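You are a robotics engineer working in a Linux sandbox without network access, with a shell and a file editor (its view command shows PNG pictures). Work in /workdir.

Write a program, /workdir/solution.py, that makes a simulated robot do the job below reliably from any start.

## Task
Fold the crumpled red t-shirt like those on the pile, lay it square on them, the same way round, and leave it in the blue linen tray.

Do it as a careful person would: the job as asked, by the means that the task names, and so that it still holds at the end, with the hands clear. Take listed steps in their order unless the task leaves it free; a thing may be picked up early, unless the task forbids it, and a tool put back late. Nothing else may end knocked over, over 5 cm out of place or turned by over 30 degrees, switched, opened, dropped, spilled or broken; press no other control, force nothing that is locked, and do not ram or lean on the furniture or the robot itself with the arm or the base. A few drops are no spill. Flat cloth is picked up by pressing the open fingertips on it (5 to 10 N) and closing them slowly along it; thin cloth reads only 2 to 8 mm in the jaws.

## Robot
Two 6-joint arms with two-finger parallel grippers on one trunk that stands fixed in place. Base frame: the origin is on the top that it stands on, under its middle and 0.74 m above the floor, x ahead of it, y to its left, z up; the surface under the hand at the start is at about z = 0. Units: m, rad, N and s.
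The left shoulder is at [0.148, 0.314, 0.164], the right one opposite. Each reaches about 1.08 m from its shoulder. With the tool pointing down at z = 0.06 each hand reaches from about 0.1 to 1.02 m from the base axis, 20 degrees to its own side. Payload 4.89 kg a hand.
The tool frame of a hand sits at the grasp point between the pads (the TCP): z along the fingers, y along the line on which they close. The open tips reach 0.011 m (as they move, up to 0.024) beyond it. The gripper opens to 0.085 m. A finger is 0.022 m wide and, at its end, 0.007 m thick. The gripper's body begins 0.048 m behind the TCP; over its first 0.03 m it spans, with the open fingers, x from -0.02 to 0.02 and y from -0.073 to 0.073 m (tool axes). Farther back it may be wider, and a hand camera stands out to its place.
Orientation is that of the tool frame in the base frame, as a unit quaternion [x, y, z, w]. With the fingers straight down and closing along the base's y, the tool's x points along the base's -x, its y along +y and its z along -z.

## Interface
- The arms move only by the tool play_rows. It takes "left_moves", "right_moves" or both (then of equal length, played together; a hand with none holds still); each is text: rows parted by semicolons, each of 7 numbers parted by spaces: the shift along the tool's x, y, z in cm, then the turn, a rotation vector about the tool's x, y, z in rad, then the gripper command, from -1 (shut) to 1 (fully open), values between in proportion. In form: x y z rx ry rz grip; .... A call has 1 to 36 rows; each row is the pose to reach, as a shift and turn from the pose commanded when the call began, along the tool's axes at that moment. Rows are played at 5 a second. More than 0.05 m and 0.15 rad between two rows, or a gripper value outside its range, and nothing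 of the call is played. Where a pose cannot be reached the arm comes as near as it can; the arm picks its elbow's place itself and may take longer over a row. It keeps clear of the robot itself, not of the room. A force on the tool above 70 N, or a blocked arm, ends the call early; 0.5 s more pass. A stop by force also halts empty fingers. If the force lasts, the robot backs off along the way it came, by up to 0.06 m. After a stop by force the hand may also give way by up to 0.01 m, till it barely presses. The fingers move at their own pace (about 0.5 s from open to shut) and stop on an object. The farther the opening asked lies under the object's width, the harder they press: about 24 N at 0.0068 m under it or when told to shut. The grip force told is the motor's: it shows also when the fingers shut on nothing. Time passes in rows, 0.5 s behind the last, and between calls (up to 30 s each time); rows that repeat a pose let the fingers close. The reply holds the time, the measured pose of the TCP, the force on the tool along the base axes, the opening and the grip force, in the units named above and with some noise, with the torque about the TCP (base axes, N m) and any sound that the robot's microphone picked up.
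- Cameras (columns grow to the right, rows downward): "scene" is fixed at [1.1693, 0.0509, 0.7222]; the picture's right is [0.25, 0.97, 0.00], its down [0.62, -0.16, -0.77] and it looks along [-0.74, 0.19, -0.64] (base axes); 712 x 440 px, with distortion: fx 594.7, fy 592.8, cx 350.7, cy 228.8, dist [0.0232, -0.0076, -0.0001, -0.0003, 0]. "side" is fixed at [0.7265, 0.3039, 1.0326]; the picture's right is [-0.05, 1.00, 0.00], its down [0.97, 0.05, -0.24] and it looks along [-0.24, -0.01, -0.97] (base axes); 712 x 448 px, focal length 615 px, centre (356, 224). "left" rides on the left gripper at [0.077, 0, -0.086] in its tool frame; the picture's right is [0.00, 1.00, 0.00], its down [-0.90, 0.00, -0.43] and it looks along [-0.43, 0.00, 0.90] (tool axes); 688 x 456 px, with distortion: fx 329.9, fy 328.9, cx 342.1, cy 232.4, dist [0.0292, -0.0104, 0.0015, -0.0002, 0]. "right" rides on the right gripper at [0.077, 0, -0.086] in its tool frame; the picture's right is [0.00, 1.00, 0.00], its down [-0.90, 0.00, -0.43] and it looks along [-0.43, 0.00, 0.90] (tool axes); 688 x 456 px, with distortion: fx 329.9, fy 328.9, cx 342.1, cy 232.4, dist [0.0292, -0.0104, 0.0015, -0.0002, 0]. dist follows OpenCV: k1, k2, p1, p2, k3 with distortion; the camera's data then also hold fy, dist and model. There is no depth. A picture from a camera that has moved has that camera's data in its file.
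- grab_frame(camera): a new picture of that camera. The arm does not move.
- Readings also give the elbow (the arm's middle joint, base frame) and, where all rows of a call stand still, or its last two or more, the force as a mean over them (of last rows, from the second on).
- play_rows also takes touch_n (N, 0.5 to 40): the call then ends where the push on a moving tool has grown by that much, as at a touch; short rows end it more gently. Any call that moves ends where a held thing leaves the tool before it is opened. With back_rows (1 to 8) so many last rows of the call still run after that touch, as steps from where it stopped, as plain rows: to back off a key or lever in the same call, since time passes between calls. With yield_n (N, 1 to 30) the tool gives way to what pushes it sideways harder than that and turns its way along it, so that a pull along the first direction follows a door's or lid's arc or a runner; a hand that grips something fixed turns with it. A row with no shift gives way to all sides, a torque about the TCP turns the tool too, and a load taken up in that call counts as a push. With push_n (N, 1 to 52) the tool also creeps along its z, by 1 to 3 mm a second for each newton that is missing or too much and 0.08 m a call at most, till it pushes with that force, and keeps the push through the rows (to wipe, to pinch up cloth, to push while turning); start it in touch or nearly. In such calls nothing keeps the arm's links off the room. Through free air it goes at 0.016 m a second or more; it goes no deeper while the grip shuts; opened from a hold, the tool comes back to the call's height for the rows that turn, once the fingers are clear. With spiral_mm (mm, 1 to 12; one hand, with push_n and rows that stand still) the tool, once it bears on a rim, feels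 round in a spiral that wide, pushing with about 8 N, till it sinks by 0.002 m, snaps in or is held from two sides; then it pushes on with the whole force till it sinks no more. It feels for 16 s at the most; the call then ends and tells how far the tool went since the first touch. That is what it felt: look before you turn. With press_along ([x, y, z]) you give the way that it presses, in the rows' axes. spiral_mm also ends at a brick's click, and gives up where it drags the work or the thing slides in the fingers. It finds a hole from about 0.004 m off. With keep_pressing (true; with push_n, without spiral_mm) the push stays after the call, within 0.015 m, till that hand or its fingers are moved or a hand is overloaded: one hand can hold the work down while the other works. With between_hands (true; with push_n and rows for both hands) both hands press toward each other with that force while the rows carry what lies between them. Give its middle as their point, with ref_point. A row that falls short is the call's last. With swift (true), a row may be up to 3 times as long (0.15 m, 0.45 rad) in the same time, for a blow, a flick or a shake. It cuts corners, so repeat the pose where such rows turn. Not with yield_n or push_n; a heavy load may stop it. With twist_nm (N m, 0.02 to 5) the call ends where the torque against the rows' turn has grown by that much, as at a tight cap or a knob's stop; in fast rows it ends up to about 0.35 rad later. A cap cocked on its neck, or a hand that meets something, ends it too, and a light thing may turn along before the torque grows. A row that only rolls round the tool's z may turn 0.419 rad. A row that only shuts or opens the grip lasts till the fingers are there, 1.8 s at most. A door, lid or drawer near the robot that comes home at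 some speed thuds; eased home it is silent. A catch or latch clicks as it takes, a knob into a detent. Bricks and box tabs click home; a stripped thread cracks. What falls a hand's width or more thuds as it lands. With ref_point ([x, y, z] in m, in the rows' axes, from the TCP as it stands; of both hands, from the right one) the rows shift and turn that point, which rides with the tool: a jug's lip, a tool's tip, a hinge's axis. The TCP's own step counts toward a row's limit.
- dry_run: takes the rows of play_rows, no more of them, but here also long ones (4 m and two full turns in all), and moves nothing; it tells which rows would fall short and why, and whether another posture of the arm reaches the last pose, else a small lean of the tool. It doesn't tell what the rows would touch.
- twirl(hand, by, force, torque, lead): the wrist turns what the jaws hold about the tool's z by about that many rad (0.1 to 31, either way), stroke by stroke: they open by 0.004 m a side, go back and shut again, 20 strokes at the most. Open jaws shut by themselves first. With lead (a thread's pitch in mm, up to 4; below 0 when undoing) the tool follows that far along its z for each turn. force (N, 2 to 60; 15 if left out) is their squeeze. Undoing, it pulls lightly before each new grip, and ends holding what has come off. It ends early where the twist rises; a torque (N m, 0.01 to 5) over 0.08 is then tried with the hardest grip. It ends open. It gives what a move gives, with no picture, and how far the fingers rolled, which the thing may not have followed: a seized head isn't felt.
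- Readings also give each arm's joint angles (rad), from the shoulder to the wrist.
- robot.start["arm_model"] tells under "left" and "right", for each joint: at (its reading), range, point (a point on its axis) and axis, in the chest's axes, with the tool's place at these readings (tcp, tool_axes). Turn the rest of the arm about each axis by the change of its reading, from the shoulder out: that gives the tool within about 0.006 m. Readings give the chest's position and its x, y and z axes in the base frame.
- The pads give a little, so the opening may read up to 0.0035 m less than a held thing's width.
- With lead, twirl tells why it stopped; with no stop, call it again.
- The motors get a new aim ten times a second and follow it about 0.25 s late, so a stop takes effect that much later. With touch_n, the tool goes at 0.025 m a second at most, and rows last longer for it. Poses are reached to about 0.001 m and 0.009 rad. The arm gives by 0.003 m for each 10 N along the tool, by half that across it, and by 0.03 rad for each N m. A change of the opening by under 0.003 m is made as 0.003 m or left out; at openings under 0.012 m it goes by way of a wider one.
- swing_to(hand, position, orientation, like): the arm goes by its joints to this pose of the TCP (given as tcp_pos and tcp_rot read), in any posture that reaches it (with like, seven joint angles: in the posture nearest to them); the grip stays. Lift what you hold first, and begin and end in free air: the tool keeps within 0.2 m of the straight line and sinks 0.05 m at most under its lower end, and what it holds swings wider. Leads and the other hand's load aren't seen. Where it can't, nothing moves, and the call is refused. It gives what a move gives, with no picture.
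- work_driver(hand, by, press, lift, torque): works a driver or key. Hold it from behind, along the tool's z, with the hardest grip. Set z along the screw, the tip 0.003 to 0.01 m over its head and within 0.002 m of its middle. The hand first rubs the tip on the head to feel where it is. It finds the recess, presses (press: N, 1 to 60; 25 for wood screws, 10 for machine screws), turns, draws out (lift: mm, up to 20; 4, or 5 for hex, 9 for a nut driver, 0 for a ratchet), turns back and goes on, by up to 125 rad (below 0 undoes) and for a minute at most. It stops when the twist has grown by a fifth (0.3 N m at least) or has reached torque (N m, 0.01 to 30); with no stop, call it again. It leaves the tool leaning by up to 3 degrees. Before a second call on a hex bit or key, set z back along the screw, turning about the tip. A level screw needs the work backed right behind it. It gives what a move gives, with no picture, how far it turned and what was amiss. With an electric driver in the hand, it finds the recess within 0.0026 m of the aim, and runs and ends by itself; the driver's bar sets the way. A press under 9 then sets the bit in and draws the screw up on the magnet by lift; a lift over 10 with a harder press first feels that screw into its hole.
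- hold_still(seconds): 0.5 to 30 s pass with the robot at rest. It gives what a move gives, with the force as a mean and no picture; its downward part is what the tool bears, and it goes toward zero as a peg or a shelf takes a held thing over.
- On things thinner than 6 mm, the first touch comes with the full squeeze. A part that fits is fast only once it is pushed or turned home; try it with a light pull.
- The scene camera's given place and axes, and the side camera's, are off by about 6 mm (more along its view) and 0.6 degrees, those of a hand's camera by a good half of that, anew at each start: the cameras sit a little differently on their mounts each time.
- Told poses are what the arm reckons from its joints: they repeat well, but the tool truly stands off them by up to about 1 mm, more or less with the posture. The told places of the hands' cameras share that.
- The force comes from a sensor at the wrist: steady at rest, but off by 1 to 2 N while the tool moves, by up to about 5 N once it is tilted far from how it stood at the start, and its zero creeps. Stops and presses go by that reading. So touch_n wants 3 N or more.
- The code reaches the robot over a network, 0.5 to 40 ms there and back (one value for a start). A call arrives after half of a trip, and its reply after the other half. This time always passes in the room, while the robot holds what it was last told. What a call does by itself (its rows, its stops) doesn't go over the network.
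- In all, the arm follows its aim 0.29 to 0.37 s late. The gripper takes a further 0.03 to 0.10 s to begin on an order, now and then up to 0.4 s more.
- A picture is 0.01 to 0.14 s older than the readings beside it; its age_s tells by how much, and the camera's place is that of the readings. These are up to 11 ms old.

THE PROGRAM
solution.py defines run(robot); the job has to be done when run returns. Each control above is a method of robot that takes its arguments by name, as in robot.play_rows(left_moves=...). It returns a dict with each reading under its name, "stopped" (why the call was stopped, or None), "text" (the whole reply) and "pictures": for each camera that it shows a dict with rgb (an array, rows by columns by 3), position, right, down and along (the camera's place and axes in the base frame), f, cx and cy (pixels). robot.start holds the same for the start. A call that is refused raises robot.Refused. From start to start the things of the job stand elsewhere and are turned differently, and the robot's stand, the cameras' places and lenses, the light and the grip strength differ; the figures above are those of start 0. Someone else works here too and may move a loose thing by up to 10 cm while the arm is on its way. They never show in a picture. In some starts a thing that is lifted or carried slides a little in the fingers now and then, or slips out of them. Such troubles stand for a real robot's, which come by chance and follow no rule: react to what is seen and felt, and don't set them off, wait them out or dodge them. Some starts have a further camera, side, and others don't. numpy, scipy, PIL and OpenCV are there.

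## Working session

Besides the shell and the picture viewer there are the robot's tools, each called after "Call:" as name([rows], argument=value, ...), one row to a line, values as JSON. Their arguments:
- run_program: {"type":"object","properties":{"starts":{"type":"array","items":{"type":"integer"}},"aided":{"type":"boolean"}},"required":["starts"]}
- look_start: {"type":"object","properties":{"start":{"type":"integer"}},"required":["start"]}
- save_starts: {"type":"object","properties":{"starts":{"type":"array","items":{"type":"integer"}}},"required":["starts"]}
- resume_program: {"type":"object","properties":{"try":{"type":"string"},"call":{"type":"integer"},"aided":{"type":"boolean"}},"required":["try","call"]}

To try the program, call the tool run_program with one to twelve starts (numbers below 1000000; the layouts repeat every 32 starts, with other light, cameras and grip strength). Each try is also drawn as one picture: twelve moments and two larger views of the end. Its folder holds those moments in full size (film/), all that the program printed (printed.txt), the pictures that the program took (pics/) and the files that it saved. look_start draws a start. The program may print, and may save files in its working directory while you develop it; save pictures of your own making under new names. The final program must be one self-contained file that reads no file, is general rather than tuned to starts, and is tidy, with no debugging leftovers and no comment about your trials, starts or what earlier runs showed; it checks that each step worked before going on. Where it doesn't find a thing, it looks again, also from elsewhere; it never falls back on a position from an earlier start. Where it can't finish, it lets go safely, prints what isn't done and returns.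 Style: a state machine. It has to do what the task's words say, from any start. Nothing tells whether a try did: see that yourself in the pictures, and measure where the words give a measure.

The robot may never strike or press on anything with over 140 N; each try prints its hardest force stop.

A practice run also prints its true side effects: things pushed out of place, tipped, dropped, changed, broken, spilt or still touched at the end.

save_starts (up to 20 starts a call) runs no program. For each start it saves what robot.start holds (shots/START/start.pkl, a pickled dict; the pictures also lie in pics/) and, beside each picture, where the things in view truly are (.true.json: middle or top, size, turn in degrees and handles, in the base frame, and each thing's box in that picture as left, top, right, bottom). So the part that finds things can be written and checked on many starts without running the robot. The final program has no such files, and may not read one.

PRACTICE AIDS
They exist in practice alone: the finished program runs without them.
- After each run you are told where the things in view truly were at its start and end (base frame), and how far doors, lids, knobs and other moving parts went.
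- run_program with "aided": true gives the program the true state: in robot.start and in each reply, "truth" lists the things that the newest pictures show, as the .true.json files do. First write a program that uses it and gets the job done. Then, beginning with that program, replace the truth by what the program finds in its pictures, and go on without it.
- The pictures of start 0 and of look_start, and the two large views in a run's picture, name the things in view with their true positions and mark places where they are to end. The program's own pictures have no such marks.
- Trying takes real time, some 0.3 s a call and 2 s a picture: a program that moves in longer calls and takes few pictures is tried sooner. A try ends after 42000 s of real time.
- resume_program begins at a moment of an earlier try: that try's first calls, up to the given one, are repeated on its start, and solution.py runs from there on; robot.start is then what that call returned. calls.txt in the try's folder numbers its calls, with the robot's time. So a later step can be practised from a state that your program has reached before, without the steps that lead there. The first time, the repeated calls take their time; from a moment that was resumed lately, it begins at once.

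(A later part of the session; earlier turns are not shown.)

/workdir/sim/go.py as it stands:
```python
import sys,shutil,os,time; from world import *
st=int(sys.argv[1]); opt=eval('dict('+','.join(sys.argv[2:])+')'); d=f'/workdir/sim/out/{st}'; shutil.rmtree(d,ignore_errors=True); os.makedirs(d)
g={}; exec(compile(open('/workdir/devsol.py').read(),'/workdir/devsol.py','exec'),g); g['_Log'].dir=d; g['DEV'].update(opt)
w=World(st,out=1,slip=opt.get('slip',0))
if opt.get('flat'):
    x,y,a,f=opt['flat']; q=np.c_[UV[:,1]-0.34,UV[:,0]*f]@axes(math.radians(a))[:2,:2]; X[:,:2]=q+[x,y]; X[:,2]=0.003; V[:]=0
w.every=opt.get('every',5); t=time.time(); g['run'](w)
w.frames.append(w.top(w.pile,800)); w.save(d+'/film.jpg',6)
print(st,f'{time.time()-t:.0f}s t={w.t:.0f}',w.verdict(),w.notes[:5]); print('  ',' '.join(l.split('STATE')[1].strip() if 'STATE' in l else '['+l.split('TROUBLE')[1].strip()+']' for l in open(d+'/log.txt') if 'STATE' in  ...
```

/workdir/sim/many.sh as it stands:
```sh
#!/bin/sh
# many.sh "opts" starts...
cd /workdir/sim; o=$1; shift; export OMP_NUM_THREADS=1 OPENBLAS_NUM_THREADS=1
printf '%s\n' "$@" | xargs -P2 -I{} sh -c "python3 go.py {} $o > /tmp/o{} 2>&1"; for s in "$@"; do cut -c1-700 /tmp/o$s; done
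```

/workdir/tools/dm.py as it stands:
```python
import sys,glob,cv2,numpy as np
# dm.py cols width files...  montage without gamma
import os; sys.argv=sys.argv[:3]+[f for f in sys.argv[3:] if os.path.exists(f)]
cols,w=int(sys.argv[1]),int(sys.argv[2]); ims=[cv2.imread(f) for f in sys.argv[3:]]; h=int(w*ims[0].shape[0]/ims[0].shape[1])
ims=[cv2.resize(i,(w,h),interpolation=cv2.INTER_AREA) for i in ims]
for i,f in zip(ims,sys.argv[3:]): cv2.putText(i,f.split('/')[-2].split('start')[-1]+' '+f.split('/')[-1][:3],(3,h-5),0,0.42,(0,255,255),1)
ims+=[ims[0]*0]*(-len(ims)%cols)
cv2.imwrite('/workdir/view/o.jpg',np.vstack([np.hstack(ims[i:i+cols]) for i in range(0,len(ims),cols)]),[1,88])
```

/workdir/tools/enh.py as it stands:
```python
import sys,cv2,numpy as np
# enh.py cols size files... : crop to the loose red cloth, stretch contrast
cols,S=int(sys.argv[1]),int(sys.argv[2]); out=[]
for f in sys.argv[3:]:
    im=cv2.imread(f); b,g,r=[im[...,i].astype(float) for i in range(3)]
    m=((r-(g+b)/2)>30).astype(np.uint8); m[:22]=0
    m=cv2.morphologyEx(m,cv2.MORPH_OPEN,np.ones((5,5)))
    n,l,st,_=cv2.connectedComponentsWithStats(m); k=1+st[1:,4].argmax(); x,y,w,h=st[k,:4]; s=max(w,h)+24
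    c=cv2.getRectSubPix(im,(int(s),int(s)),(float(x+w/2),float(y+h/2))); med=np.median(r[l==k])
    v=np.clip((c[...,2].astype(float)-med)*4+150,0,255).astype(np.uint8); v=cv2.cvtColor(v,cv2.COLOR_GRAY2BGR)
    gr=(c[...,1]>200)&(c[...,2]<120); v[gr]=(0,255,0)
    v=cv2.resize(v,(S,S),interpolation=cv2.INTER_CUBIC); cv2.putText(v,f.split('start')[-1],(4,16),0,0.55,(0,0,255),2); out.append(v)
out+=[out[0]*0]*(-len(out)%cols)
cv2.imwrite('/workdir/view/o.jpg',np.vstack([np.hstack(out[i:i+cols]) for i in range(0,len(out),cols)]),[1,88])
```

View /workdir/view/o.jpg

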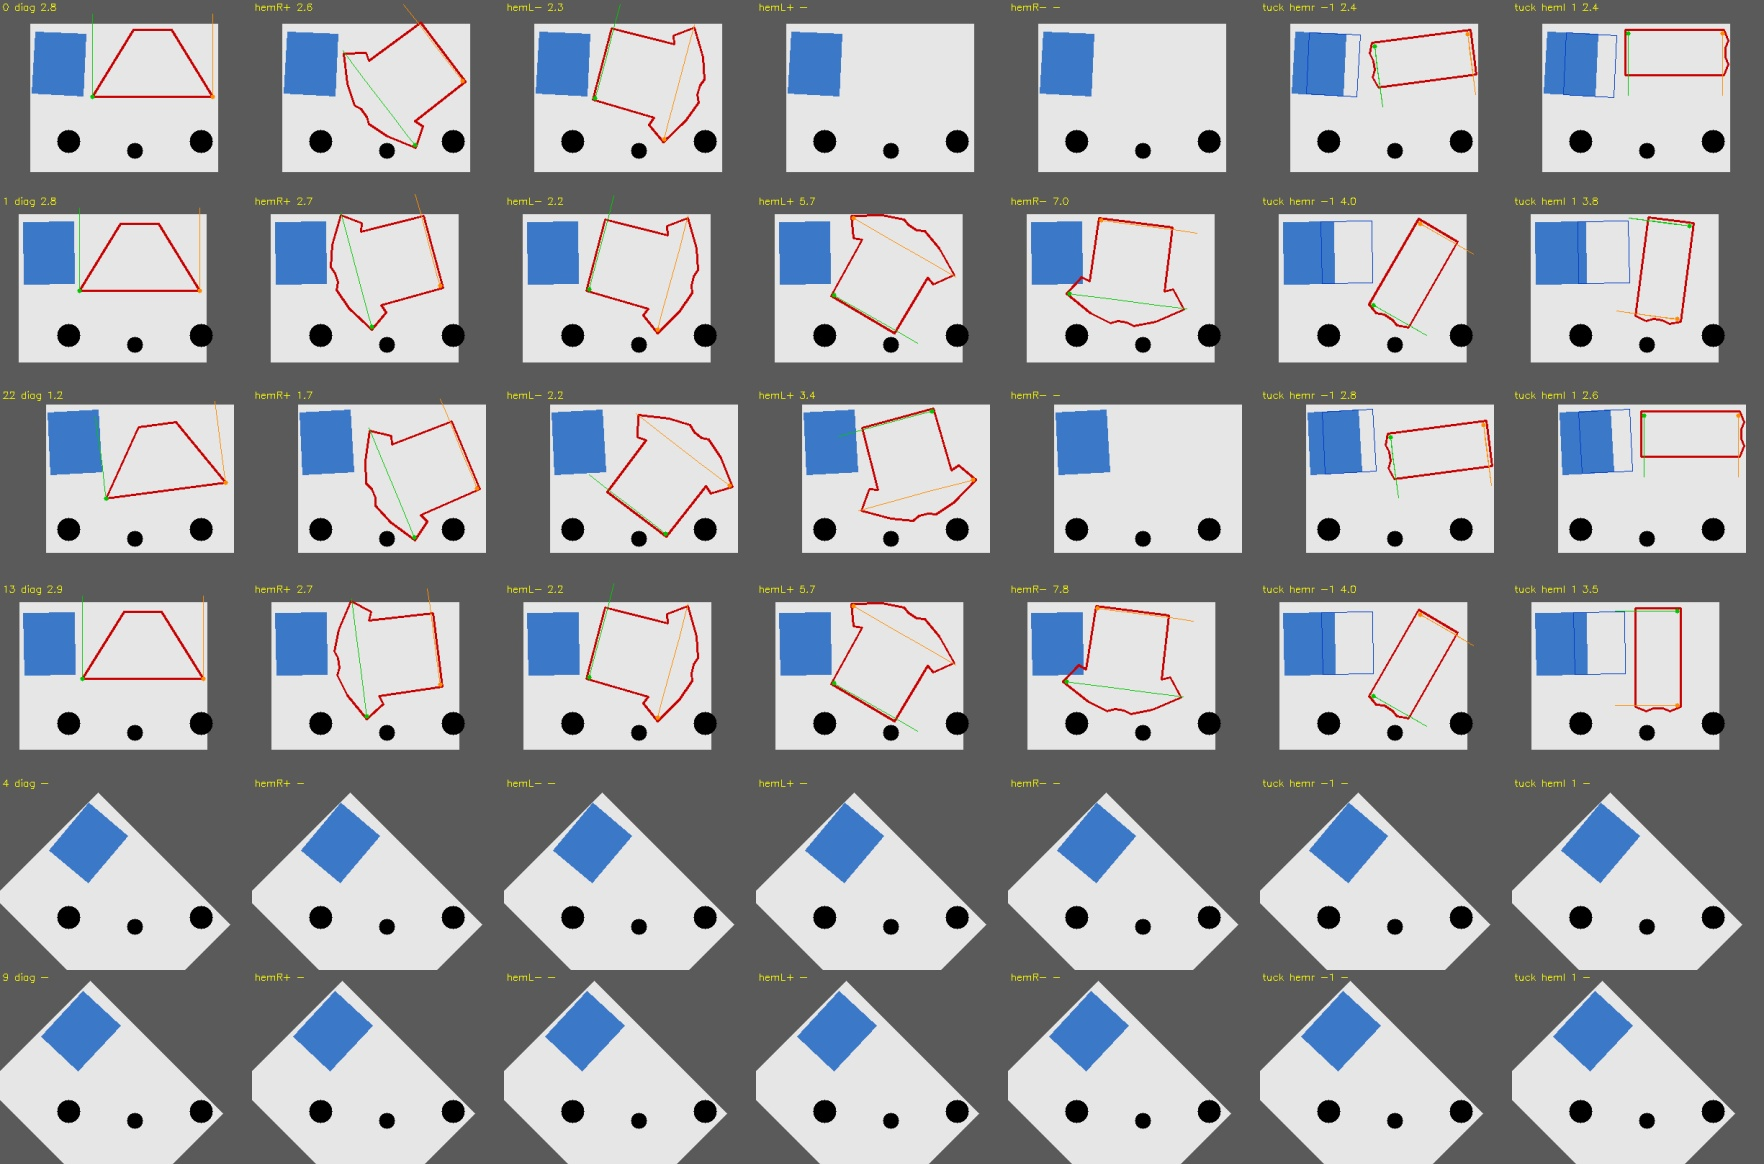

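```bash
cd /workdir && time sim/many.sh "states=9 'flat=(0.45,-0.06,105,-1)'" 0 1; grep -v "play" sim/out/1/log.txt | cut -c1-200 | tail -32;  rm -f view/o.jpg; python3 tools/dm.py 4 330 sim/out/0/d0[3-9]* sim/out/1/d0[3-9]*
```

```text
0 18s t=51 (np.False_, 'tray 0.171 edges(near far right left) [ 1.3 -2.6  5.5  5.8] fill 0.81 neck [-0.183 -0.02   0.011] up True top 0.095') []
   survey assess tuck measure fetch_tray place check finish [finish the tray is not in sight] recover
1 21s t=51 (np.False_, 'tray 0.294 edges(near far right left) [ 1.1 -1.1  6.3  4. ] fill 0.81 neck [-0.182 -0.001  0.012] up True top 0.088') []
   survey assess tuck measure fetch_tray place check finish [finish the tray is not in sight] recover
    5s t=  3.4 #5   cloth area 0.325 hidden 0.0000 up True at [0.453, -0.07]
    5s t=  3.4 #5 STATE assess
    6s t=  5.1 #8   cloth area 0.324 hidden 0.0000 up True at [0.452, -0.07]
    6s t=  5.1 #8   match (0.538,-0.390,105.2) iou 1.003
    6s t=  5.1 #8 STATE tuck
    6s t=  5.1 #8   align (0.540,-0.388,105.0) mm [3, 2, 2, 3, -1, 3, 2, 2, 4, 3, 3, 3, 3, 2, 3, 2, 5, 4, 3, 3, 3, 3, 2, 2, 5, 4, 5, 3]
    6s t=  5.1 #8   edge from [0.1, 0.143] way (-1, 0): 0.100
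    6s t=  5.1 #8   edge from [0.5, 0.143] way (1, 0): 0.126
    7s t=  5.1 #8   align (0.536,-0.391,105.3) mm [4, 3, 3, 3, 4, 4, 3, 3, 4, 3, 3, 2, 3, 3, 3, 2, 4, 3, 2, 3, 3, 2, 3, 2, 3, 3, 3, 3]
    7s t=  5.1 #8   edge from [0.1, -0.143] way (-1, 0): 0.099
    7s t=  5.1 #8   edge from [0.5, -0.143] way (1, 0): 0.125
   18s t= 20.8 #13 STATE measure
   18s t= 22.9 #16   cloth area 0.161 hidden 0.0000 up True at [0.469, -0.169]
   18s t= 22.9 #16   match (0.761,-0.292,157.2) iou 0.890
   18s t= 22.9 #16   edge from [0.55, -0.07] way (1, 0): 0.092
   18s t= 22.9 #16   edge from [0.55, 0.07] way (1, 0): 0.088
   18s t= 22.9 #16   edge from [0.27, 0.0] way (0, -1): 0.131
   18s t= 22.9 #16   edge from [0.27, 0.0] way (0, 1): 0.124
   18s t= 22.9 #16   edge from [0.42, 0.0] way (0, -1): 0.128
   18s t= 22.9 #16   edge from [0.42, 0.0] way (0, 1): 0.126
   18s t= 22.9 #16   edge from [0.56, 0.0] way (0, -1): 0.128
   18s t= 22.9 #16   edge from [0.56, 0.0] way (0, 1): 0.131
   18s t= 22.9 #16 STATE fetch_tray
   19s t= 24.6 #18   tray (0.578,0.541,1.1) seen 1.00
   19s t= 34.7 #23   tray (0.583,0.247,1.1) seen 1.00
   19s t= 34.7 #23   pile (0.582,0.247,1.2)
   19s t= 34.7 #23 STATE place
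   23s t= 47.0 #28 STATE check
   24s t= 49.1 #30 STATE finish
   24s t= 49.8 #32 TROUBLE finish the tray is not in sight
   24s t= 49.8 #32 STATE recover
   24s t= 51.3 #33 END
real	0m24.988s
user	0m42.627s
sys	0m1.406s
```

View /workdir/view/o.jpg

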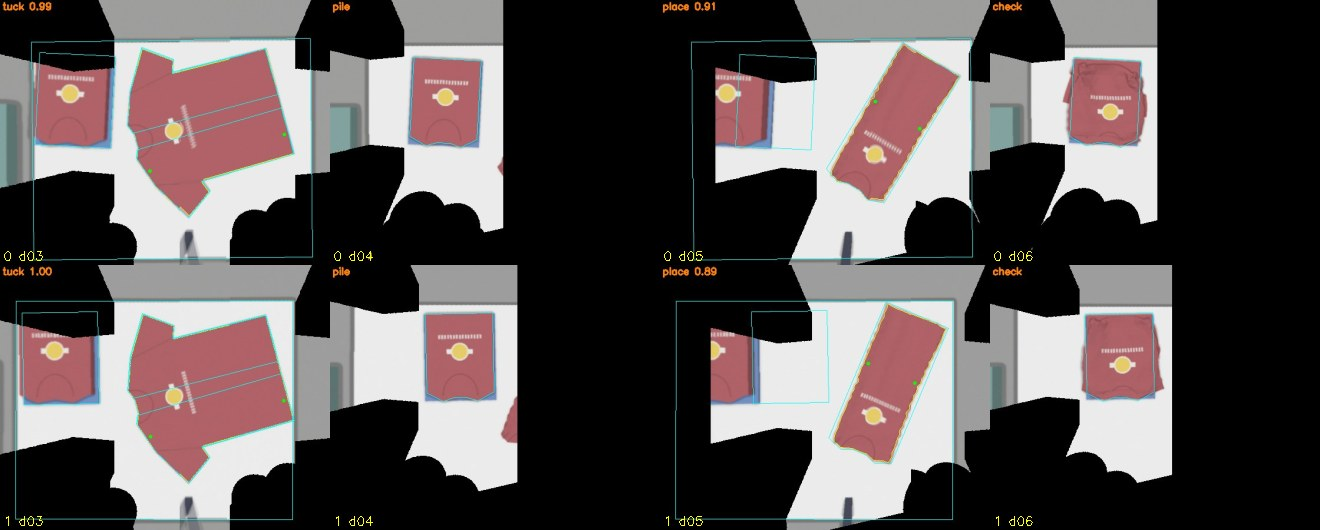

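```bash
cd /workdir && sed -n 112,152p sim/world.py | cut -c1-250; sed -n 168,192p sim/world.py | cut -c1-250; sed -n 34,40p sim/cloth.py | cut -c1-200; rm -f view/o.jpg; python3 tools/enh.py 2>/dev/null; python3 tools/dm.py 3 440 runs/008_start7/c083* runs/008_start7/c091* runs/008_start7/c111* runs/008_start22/c*drape* runs/008_start22/d*check*
```

```text
    def ground(s,p):
        for c,ax,h,_,_ in s.boxes[2::-1]:
            if (np.abs(ax[:2]@(p-c))<h[:2]).all(): return c[2]+h[2]
        return -0.74
    def drop(s,h):
        m=PIN==H.index(h); PIN[m]=-1; W[m]=1; s.hold[h]=None; s.free=s.t
    def shove(s):
        for h in H:
            tp=tipf(s.gap[h]/0.0425-1); t=s.p[h]+s.R[h].apply([0,0,tp])
            if t[2]<0.009 and s.gap[h]>0.07:
                q=s.pa[:2]@(t-s.pile); e=np.array([0.206,0.171])-np.abs(q)
                if (e>0).all():
                    a=e.argmin(); d=-np.sign(q[a])*e[a]*s.pa[a]
                    if e[a]>0.012: s.note('HIT tray from above'); continue
                    on=(np.abs((X[:,:3]-s.pile)@s.pa[:2].T)<[0.2,0.165]).all(1)&(X[:,2]>0.008)
                    if on.mean()>0.7: on[:]=True
                    X[on,:3]+=d; s.pile=s.pile+d; s.ptri=s.ptri+d; s.dirty=True
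                    for k in(1,2): s.boxes[k]=(s.boxes[k][0]+d,*s.boxes[k][1:]); BOX[k,0,:3]+=d
    def tick(s,ms=20):
        s.t+=ms/1000; lost=False; s.shove()
        for k,h in enumerate(H):
            want=(s.g[h]+1)*0.0425; old=s.gap[h]; s.gap[h]=float(np.clip(want,old-0.17*ms/1000,old+0.17*ms/1000)); tp=tipf(s.gap[h]/0.0425-1); M=s.R[h].as_matrix()
            if s.hold[h] is None and s.gap[h]<old-1e-5 and want<0.004 and old>0.012:
                q=(X[:,:3]-s.p[h])@M; m=np.flatnonzero((np.abs(q[:,0])<0.017)&(np.abs(q[:,1])<old/2+0.006)&(q[:,2]>-0.03)&(q[:,2]<tp+0.009)&(PIN<0))
                if len(m):
                    a=q[m].copy(); b=a.copy(); b[:,1]*=0.08; b[:,2]=np.minimum(a[:,2]+0.024-tp,0.024)-np.clip(old/2-np.abs(a[:,1]),0,1)*0.9-0.002
                    s.hold[h]=(m,a,b,old); PIN[m]=k; W[m]=0
            if s.hold[h] is not None:
                m,a,b,g0=s.hold[h]; s.gap[h]=max(s.gap[h],0.003)
                if s.gap[h]>old+1e-5 and s.gap[h]>0.012: s.drop(h)
                elif np.linalg.norm(s.F[h])>25 and s.p[h][2]>0.1 or (s.p[h][2]>0.15 and s.rg.random()<s.slip*ms/1000): s.drop(h); lost=True; s.note(f'slip {h} {np.linalg.norm(s.F[h]):.0f} N')
                else:
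                    f=min(1,(g0-s.gap[h])/(g0-0.003)); PT[m,:3]=(a+(b-a)*f)@M.T+s.p[h]; PT[m,2]=np.maximum(PT[m,2],s.ground(s.p[h])+0.002)
        P=X[PIN>=0,:3]; NOC[:]=0
        if len(P): NOC[:]=np.linalg.norm(X[:,None,:3]-P[None],axis=2).min(1)<0.012
        moving=len(P) and np.abs(PT[PIN>=0]-X[PIN>=0]).max()>2e-5
        s.asleep=0 if moving or np.sort(np.abs(V).max(1))[-8]>0.012 or getattr(s,'free',0)>s.t-0.3 else s.asleep+1
        if s.asleep<10:
            FH[:]=0; K['step'](ms); s.busy=getattr(s,'busy',0)+ms/1000
            for k,h in enumerate(H): s.F[h]+=0.3*(-FH[k,:3]*(0.16/C.N)/C.DT/(ms/1000)*-1-s.F[h])
        return lost
    def play_rows(s,left_moves=None,right_moves=None,swift=False,touch_n=None,push_n=None,**kw):
        path={}
        if push_n:
            for h,m in zip(H,(left_moves,right_moves)):
                if m: z=s.R[h].apply([0,0,1]); t=s.p[h]+0.022*z; s.p[h]=s.p[h]+z*(s.ground(t)+0.001-t[2])/z[2]
        for h,m in zip(H,(left_moves,right_moves)):
            if not m: continue
            r=np.array([[float(x) for x in l.split()] for l in m.split(';')]); P=np.vstack([s.p[h],s.p[h]+s.R[h].apply(r[:,:3]/100)]); R=s.R[h]*Rot.from_rotvec(np.vstack([[0,0,0],r[:,3:6]])); f=3 if swift else 1
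            if len(r)>36 or np.linalg.norm(np.diff(P,axis=0),axis=1).max()>0.05*f or (R[:-1].inv()*R[1:]).magnitude().max()>0.15*f or np.abs(r[:,6]).max()>1: raise s.Refused('rows')
            path[h]=(P,R,r[:,6]); n=len(r)
        for k in range(1,n+1):
            d=apart(*[s.check(h,*((path[h][0][k],path[h][1][k]) if h in path else (s.p[h],s.R[h]))) for h in H])
            if d<0: s.note(f'HIT arms {d:.3f}')
        dur=np.full(n,0.2)
        if touch_n: dur=np.maximum(dur,np.max([np.linalg.norm(np.diff(P,axis=0),axis=1) for P,_,_ in path.values()],0)/0.025)
        ts=np.r_[0,np.cumsum(dur)]; sl={h:Slerp(ts,path[h][1]) for h in path}; end=ts[-1]; t=0; stop=None; F0={h:s.F[h].copy() for h in H}; kern=np.linspace(0.1,0.46,10)
        while t<end+0.5:
            t+=0.02; tt=np.clip(t-kern,0,end)
            for h,(P,R,g) in path.items():
                s.p[h]=np.array([np.interp(tt,ts,P[:,j]).mean() for j in range(3)]); s.R[h]=sl[h](tt.mean().clip(0,ts[-1]))
                s.g[h]=g[min(n-1,max(0,int(np.searchsorted(ts,min(max(t-0.08,0),end)))-1))]
            if s.tick() and not stop: stop='the held thing left the tool'; end=min(end,t)
            if touch_n and not stop and any(np.linalg.norm(s.F[h]-F0[h])>touch_n for h in path): stop='touch'; end=min(end,t)
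            if s.out and s.t-getattr(s,'shot',-9)>getattr(s,'every',2.0): s.shot=s.t; s.film(getattr(s,'tag',''))
        return s.reply(stop)
GS=4096; HEAD=i4(GS); NXT=i4(NE+NT); CEN=f4(NE+NT,4); TMP=f4(4,4)
DT=1/3000; TH=0.005; MARG=0.009; CELL=0.045
PAR[:7]=[0.55,0.5,1.0,2.5,1500,0.003,0.002]   # mu table, mu cloth, drag, normal drag, bending, bend damping
IW,IH=712,456; ZB=f4(IH,IW); ID=i4(IH,IW); BA=f4(IH,IW,4); RT=f4(20000,3,4)
SRC='''
def hsh(x:i,y:i,z:i)->i:
    return (x*73+y*619+z*1931)&4095
```

View /workdir/view/o.jpg

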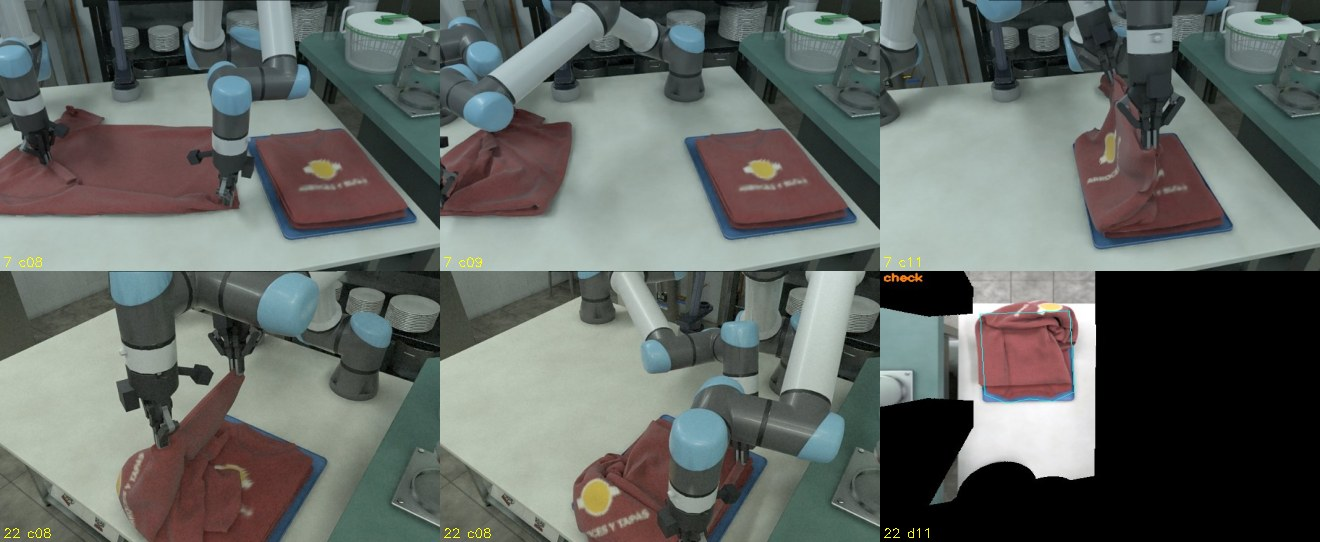

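```bash
cd /workdir && ls runs/008_start7/pics | tail -14 | tr '\n' ' '; cat tools/enh.py; rm -f view/o.jpg; python3 tools/enh.py 3 440 runs/008_start7/d09* runs/008_start7/d10* runs/008_start7/d12* runs/008_start7/d13* runs/008_start22/d0[67]* runs/008_start22/d09* runs/008_start1/d0[67]*; ls runs/008_start22 runs/008_start1 | grep ^d | tr '\n' ' '
```

```text
128_left.json 128_left.png 133_scene.json 133_scene.png 135_scene.json 135_scene.png 138_left.json 138_left.png 140_left.json 140_left.png 142_left.json 142_left.png 148_left.json 148_left.png import sys,cv2,numpy as np
# enh.py cols size files... : crop to the loose red cloth, stretch contrast
cols,S=int(sys.argv[1]),int(sys.argv[2]); out=[]
for f in sys.argv[3:]:
    im=cv2.imread(f); b,g,r=[im[...,i].astype(float) for i in range(3)]
    m=((r-(g+b)/2)>30).astype(np.uint8); m[:22]=0
    m=cv2.morphologyEx(m,cv2.MORPH_OPEN,np.ones((5,5)))
    n,l,st,_=cv2.connectedComponentsWithStats(m); k=1+st[1:,4].argmax(); x,y,w,h=st[k,:4]; s=max(w,h)+24
    c=cv2.getRectSubPix(im,(int(s),int(s)),(float(x+w/2),float(y+h/2))); med=np.median(r[l==k])
    v=np.clip((c[...,2].astype(float)-med)*4+150,0,255).astype(np.uint8); v=cv2.cvtColor(v,cv2.COLOR_GRAY2BGR)
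    gr=(c[...,1]>200)&(c[...,2]<120); v[gr]=(0,255,0)
    v=cv2.resize(v,(S,S),interpolation=cv2.INTER_CUBIC); cv2.putText(v,f.split('start')[-1],(4,16),0,0.55,(0,0,255),2); out.append(v)
out+=[out[0]*0]*(-len(out)%cols)
cv2.imwrite('/workdir/view/o.jpg',np.vstack([np.hstack(out[i:i+cols]) for i in range(0,len(out),cols)]),[1,88])
d01_pile.jpg d02_table.jpg d03_pull_out.jpg d04_take_far_end.jpg d05_take_far_end.jpg d06_spread.jpg d07_fold_side.jpg d08_fold_across.jpg d09_end.jpg d01_pile.jpg d02_table.jpg d03_pull_out.jpg d04_take_far_end.jpg d05_spread.jpg d06_spread.jpg d07_fold_side.jpg d08_fold_across.jpg d09_pile.jpg d10_drape.jpg d11_check.jpg 
```

View /workdir/view/o.jpg

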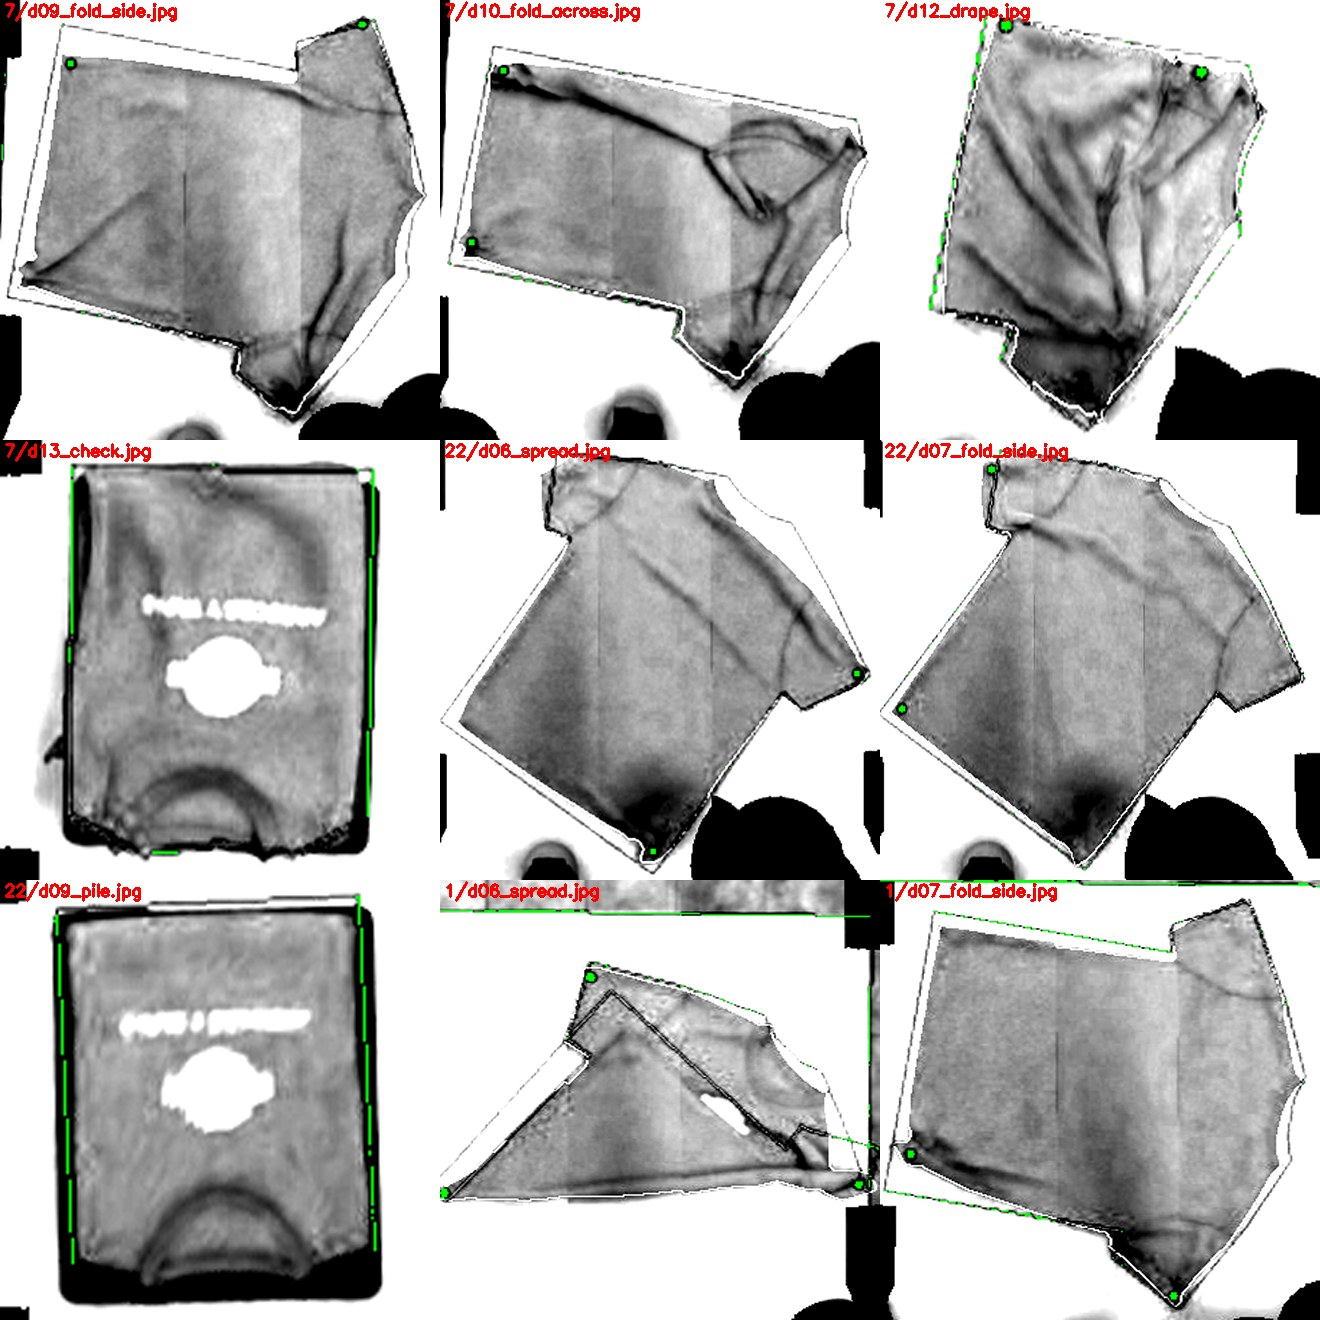

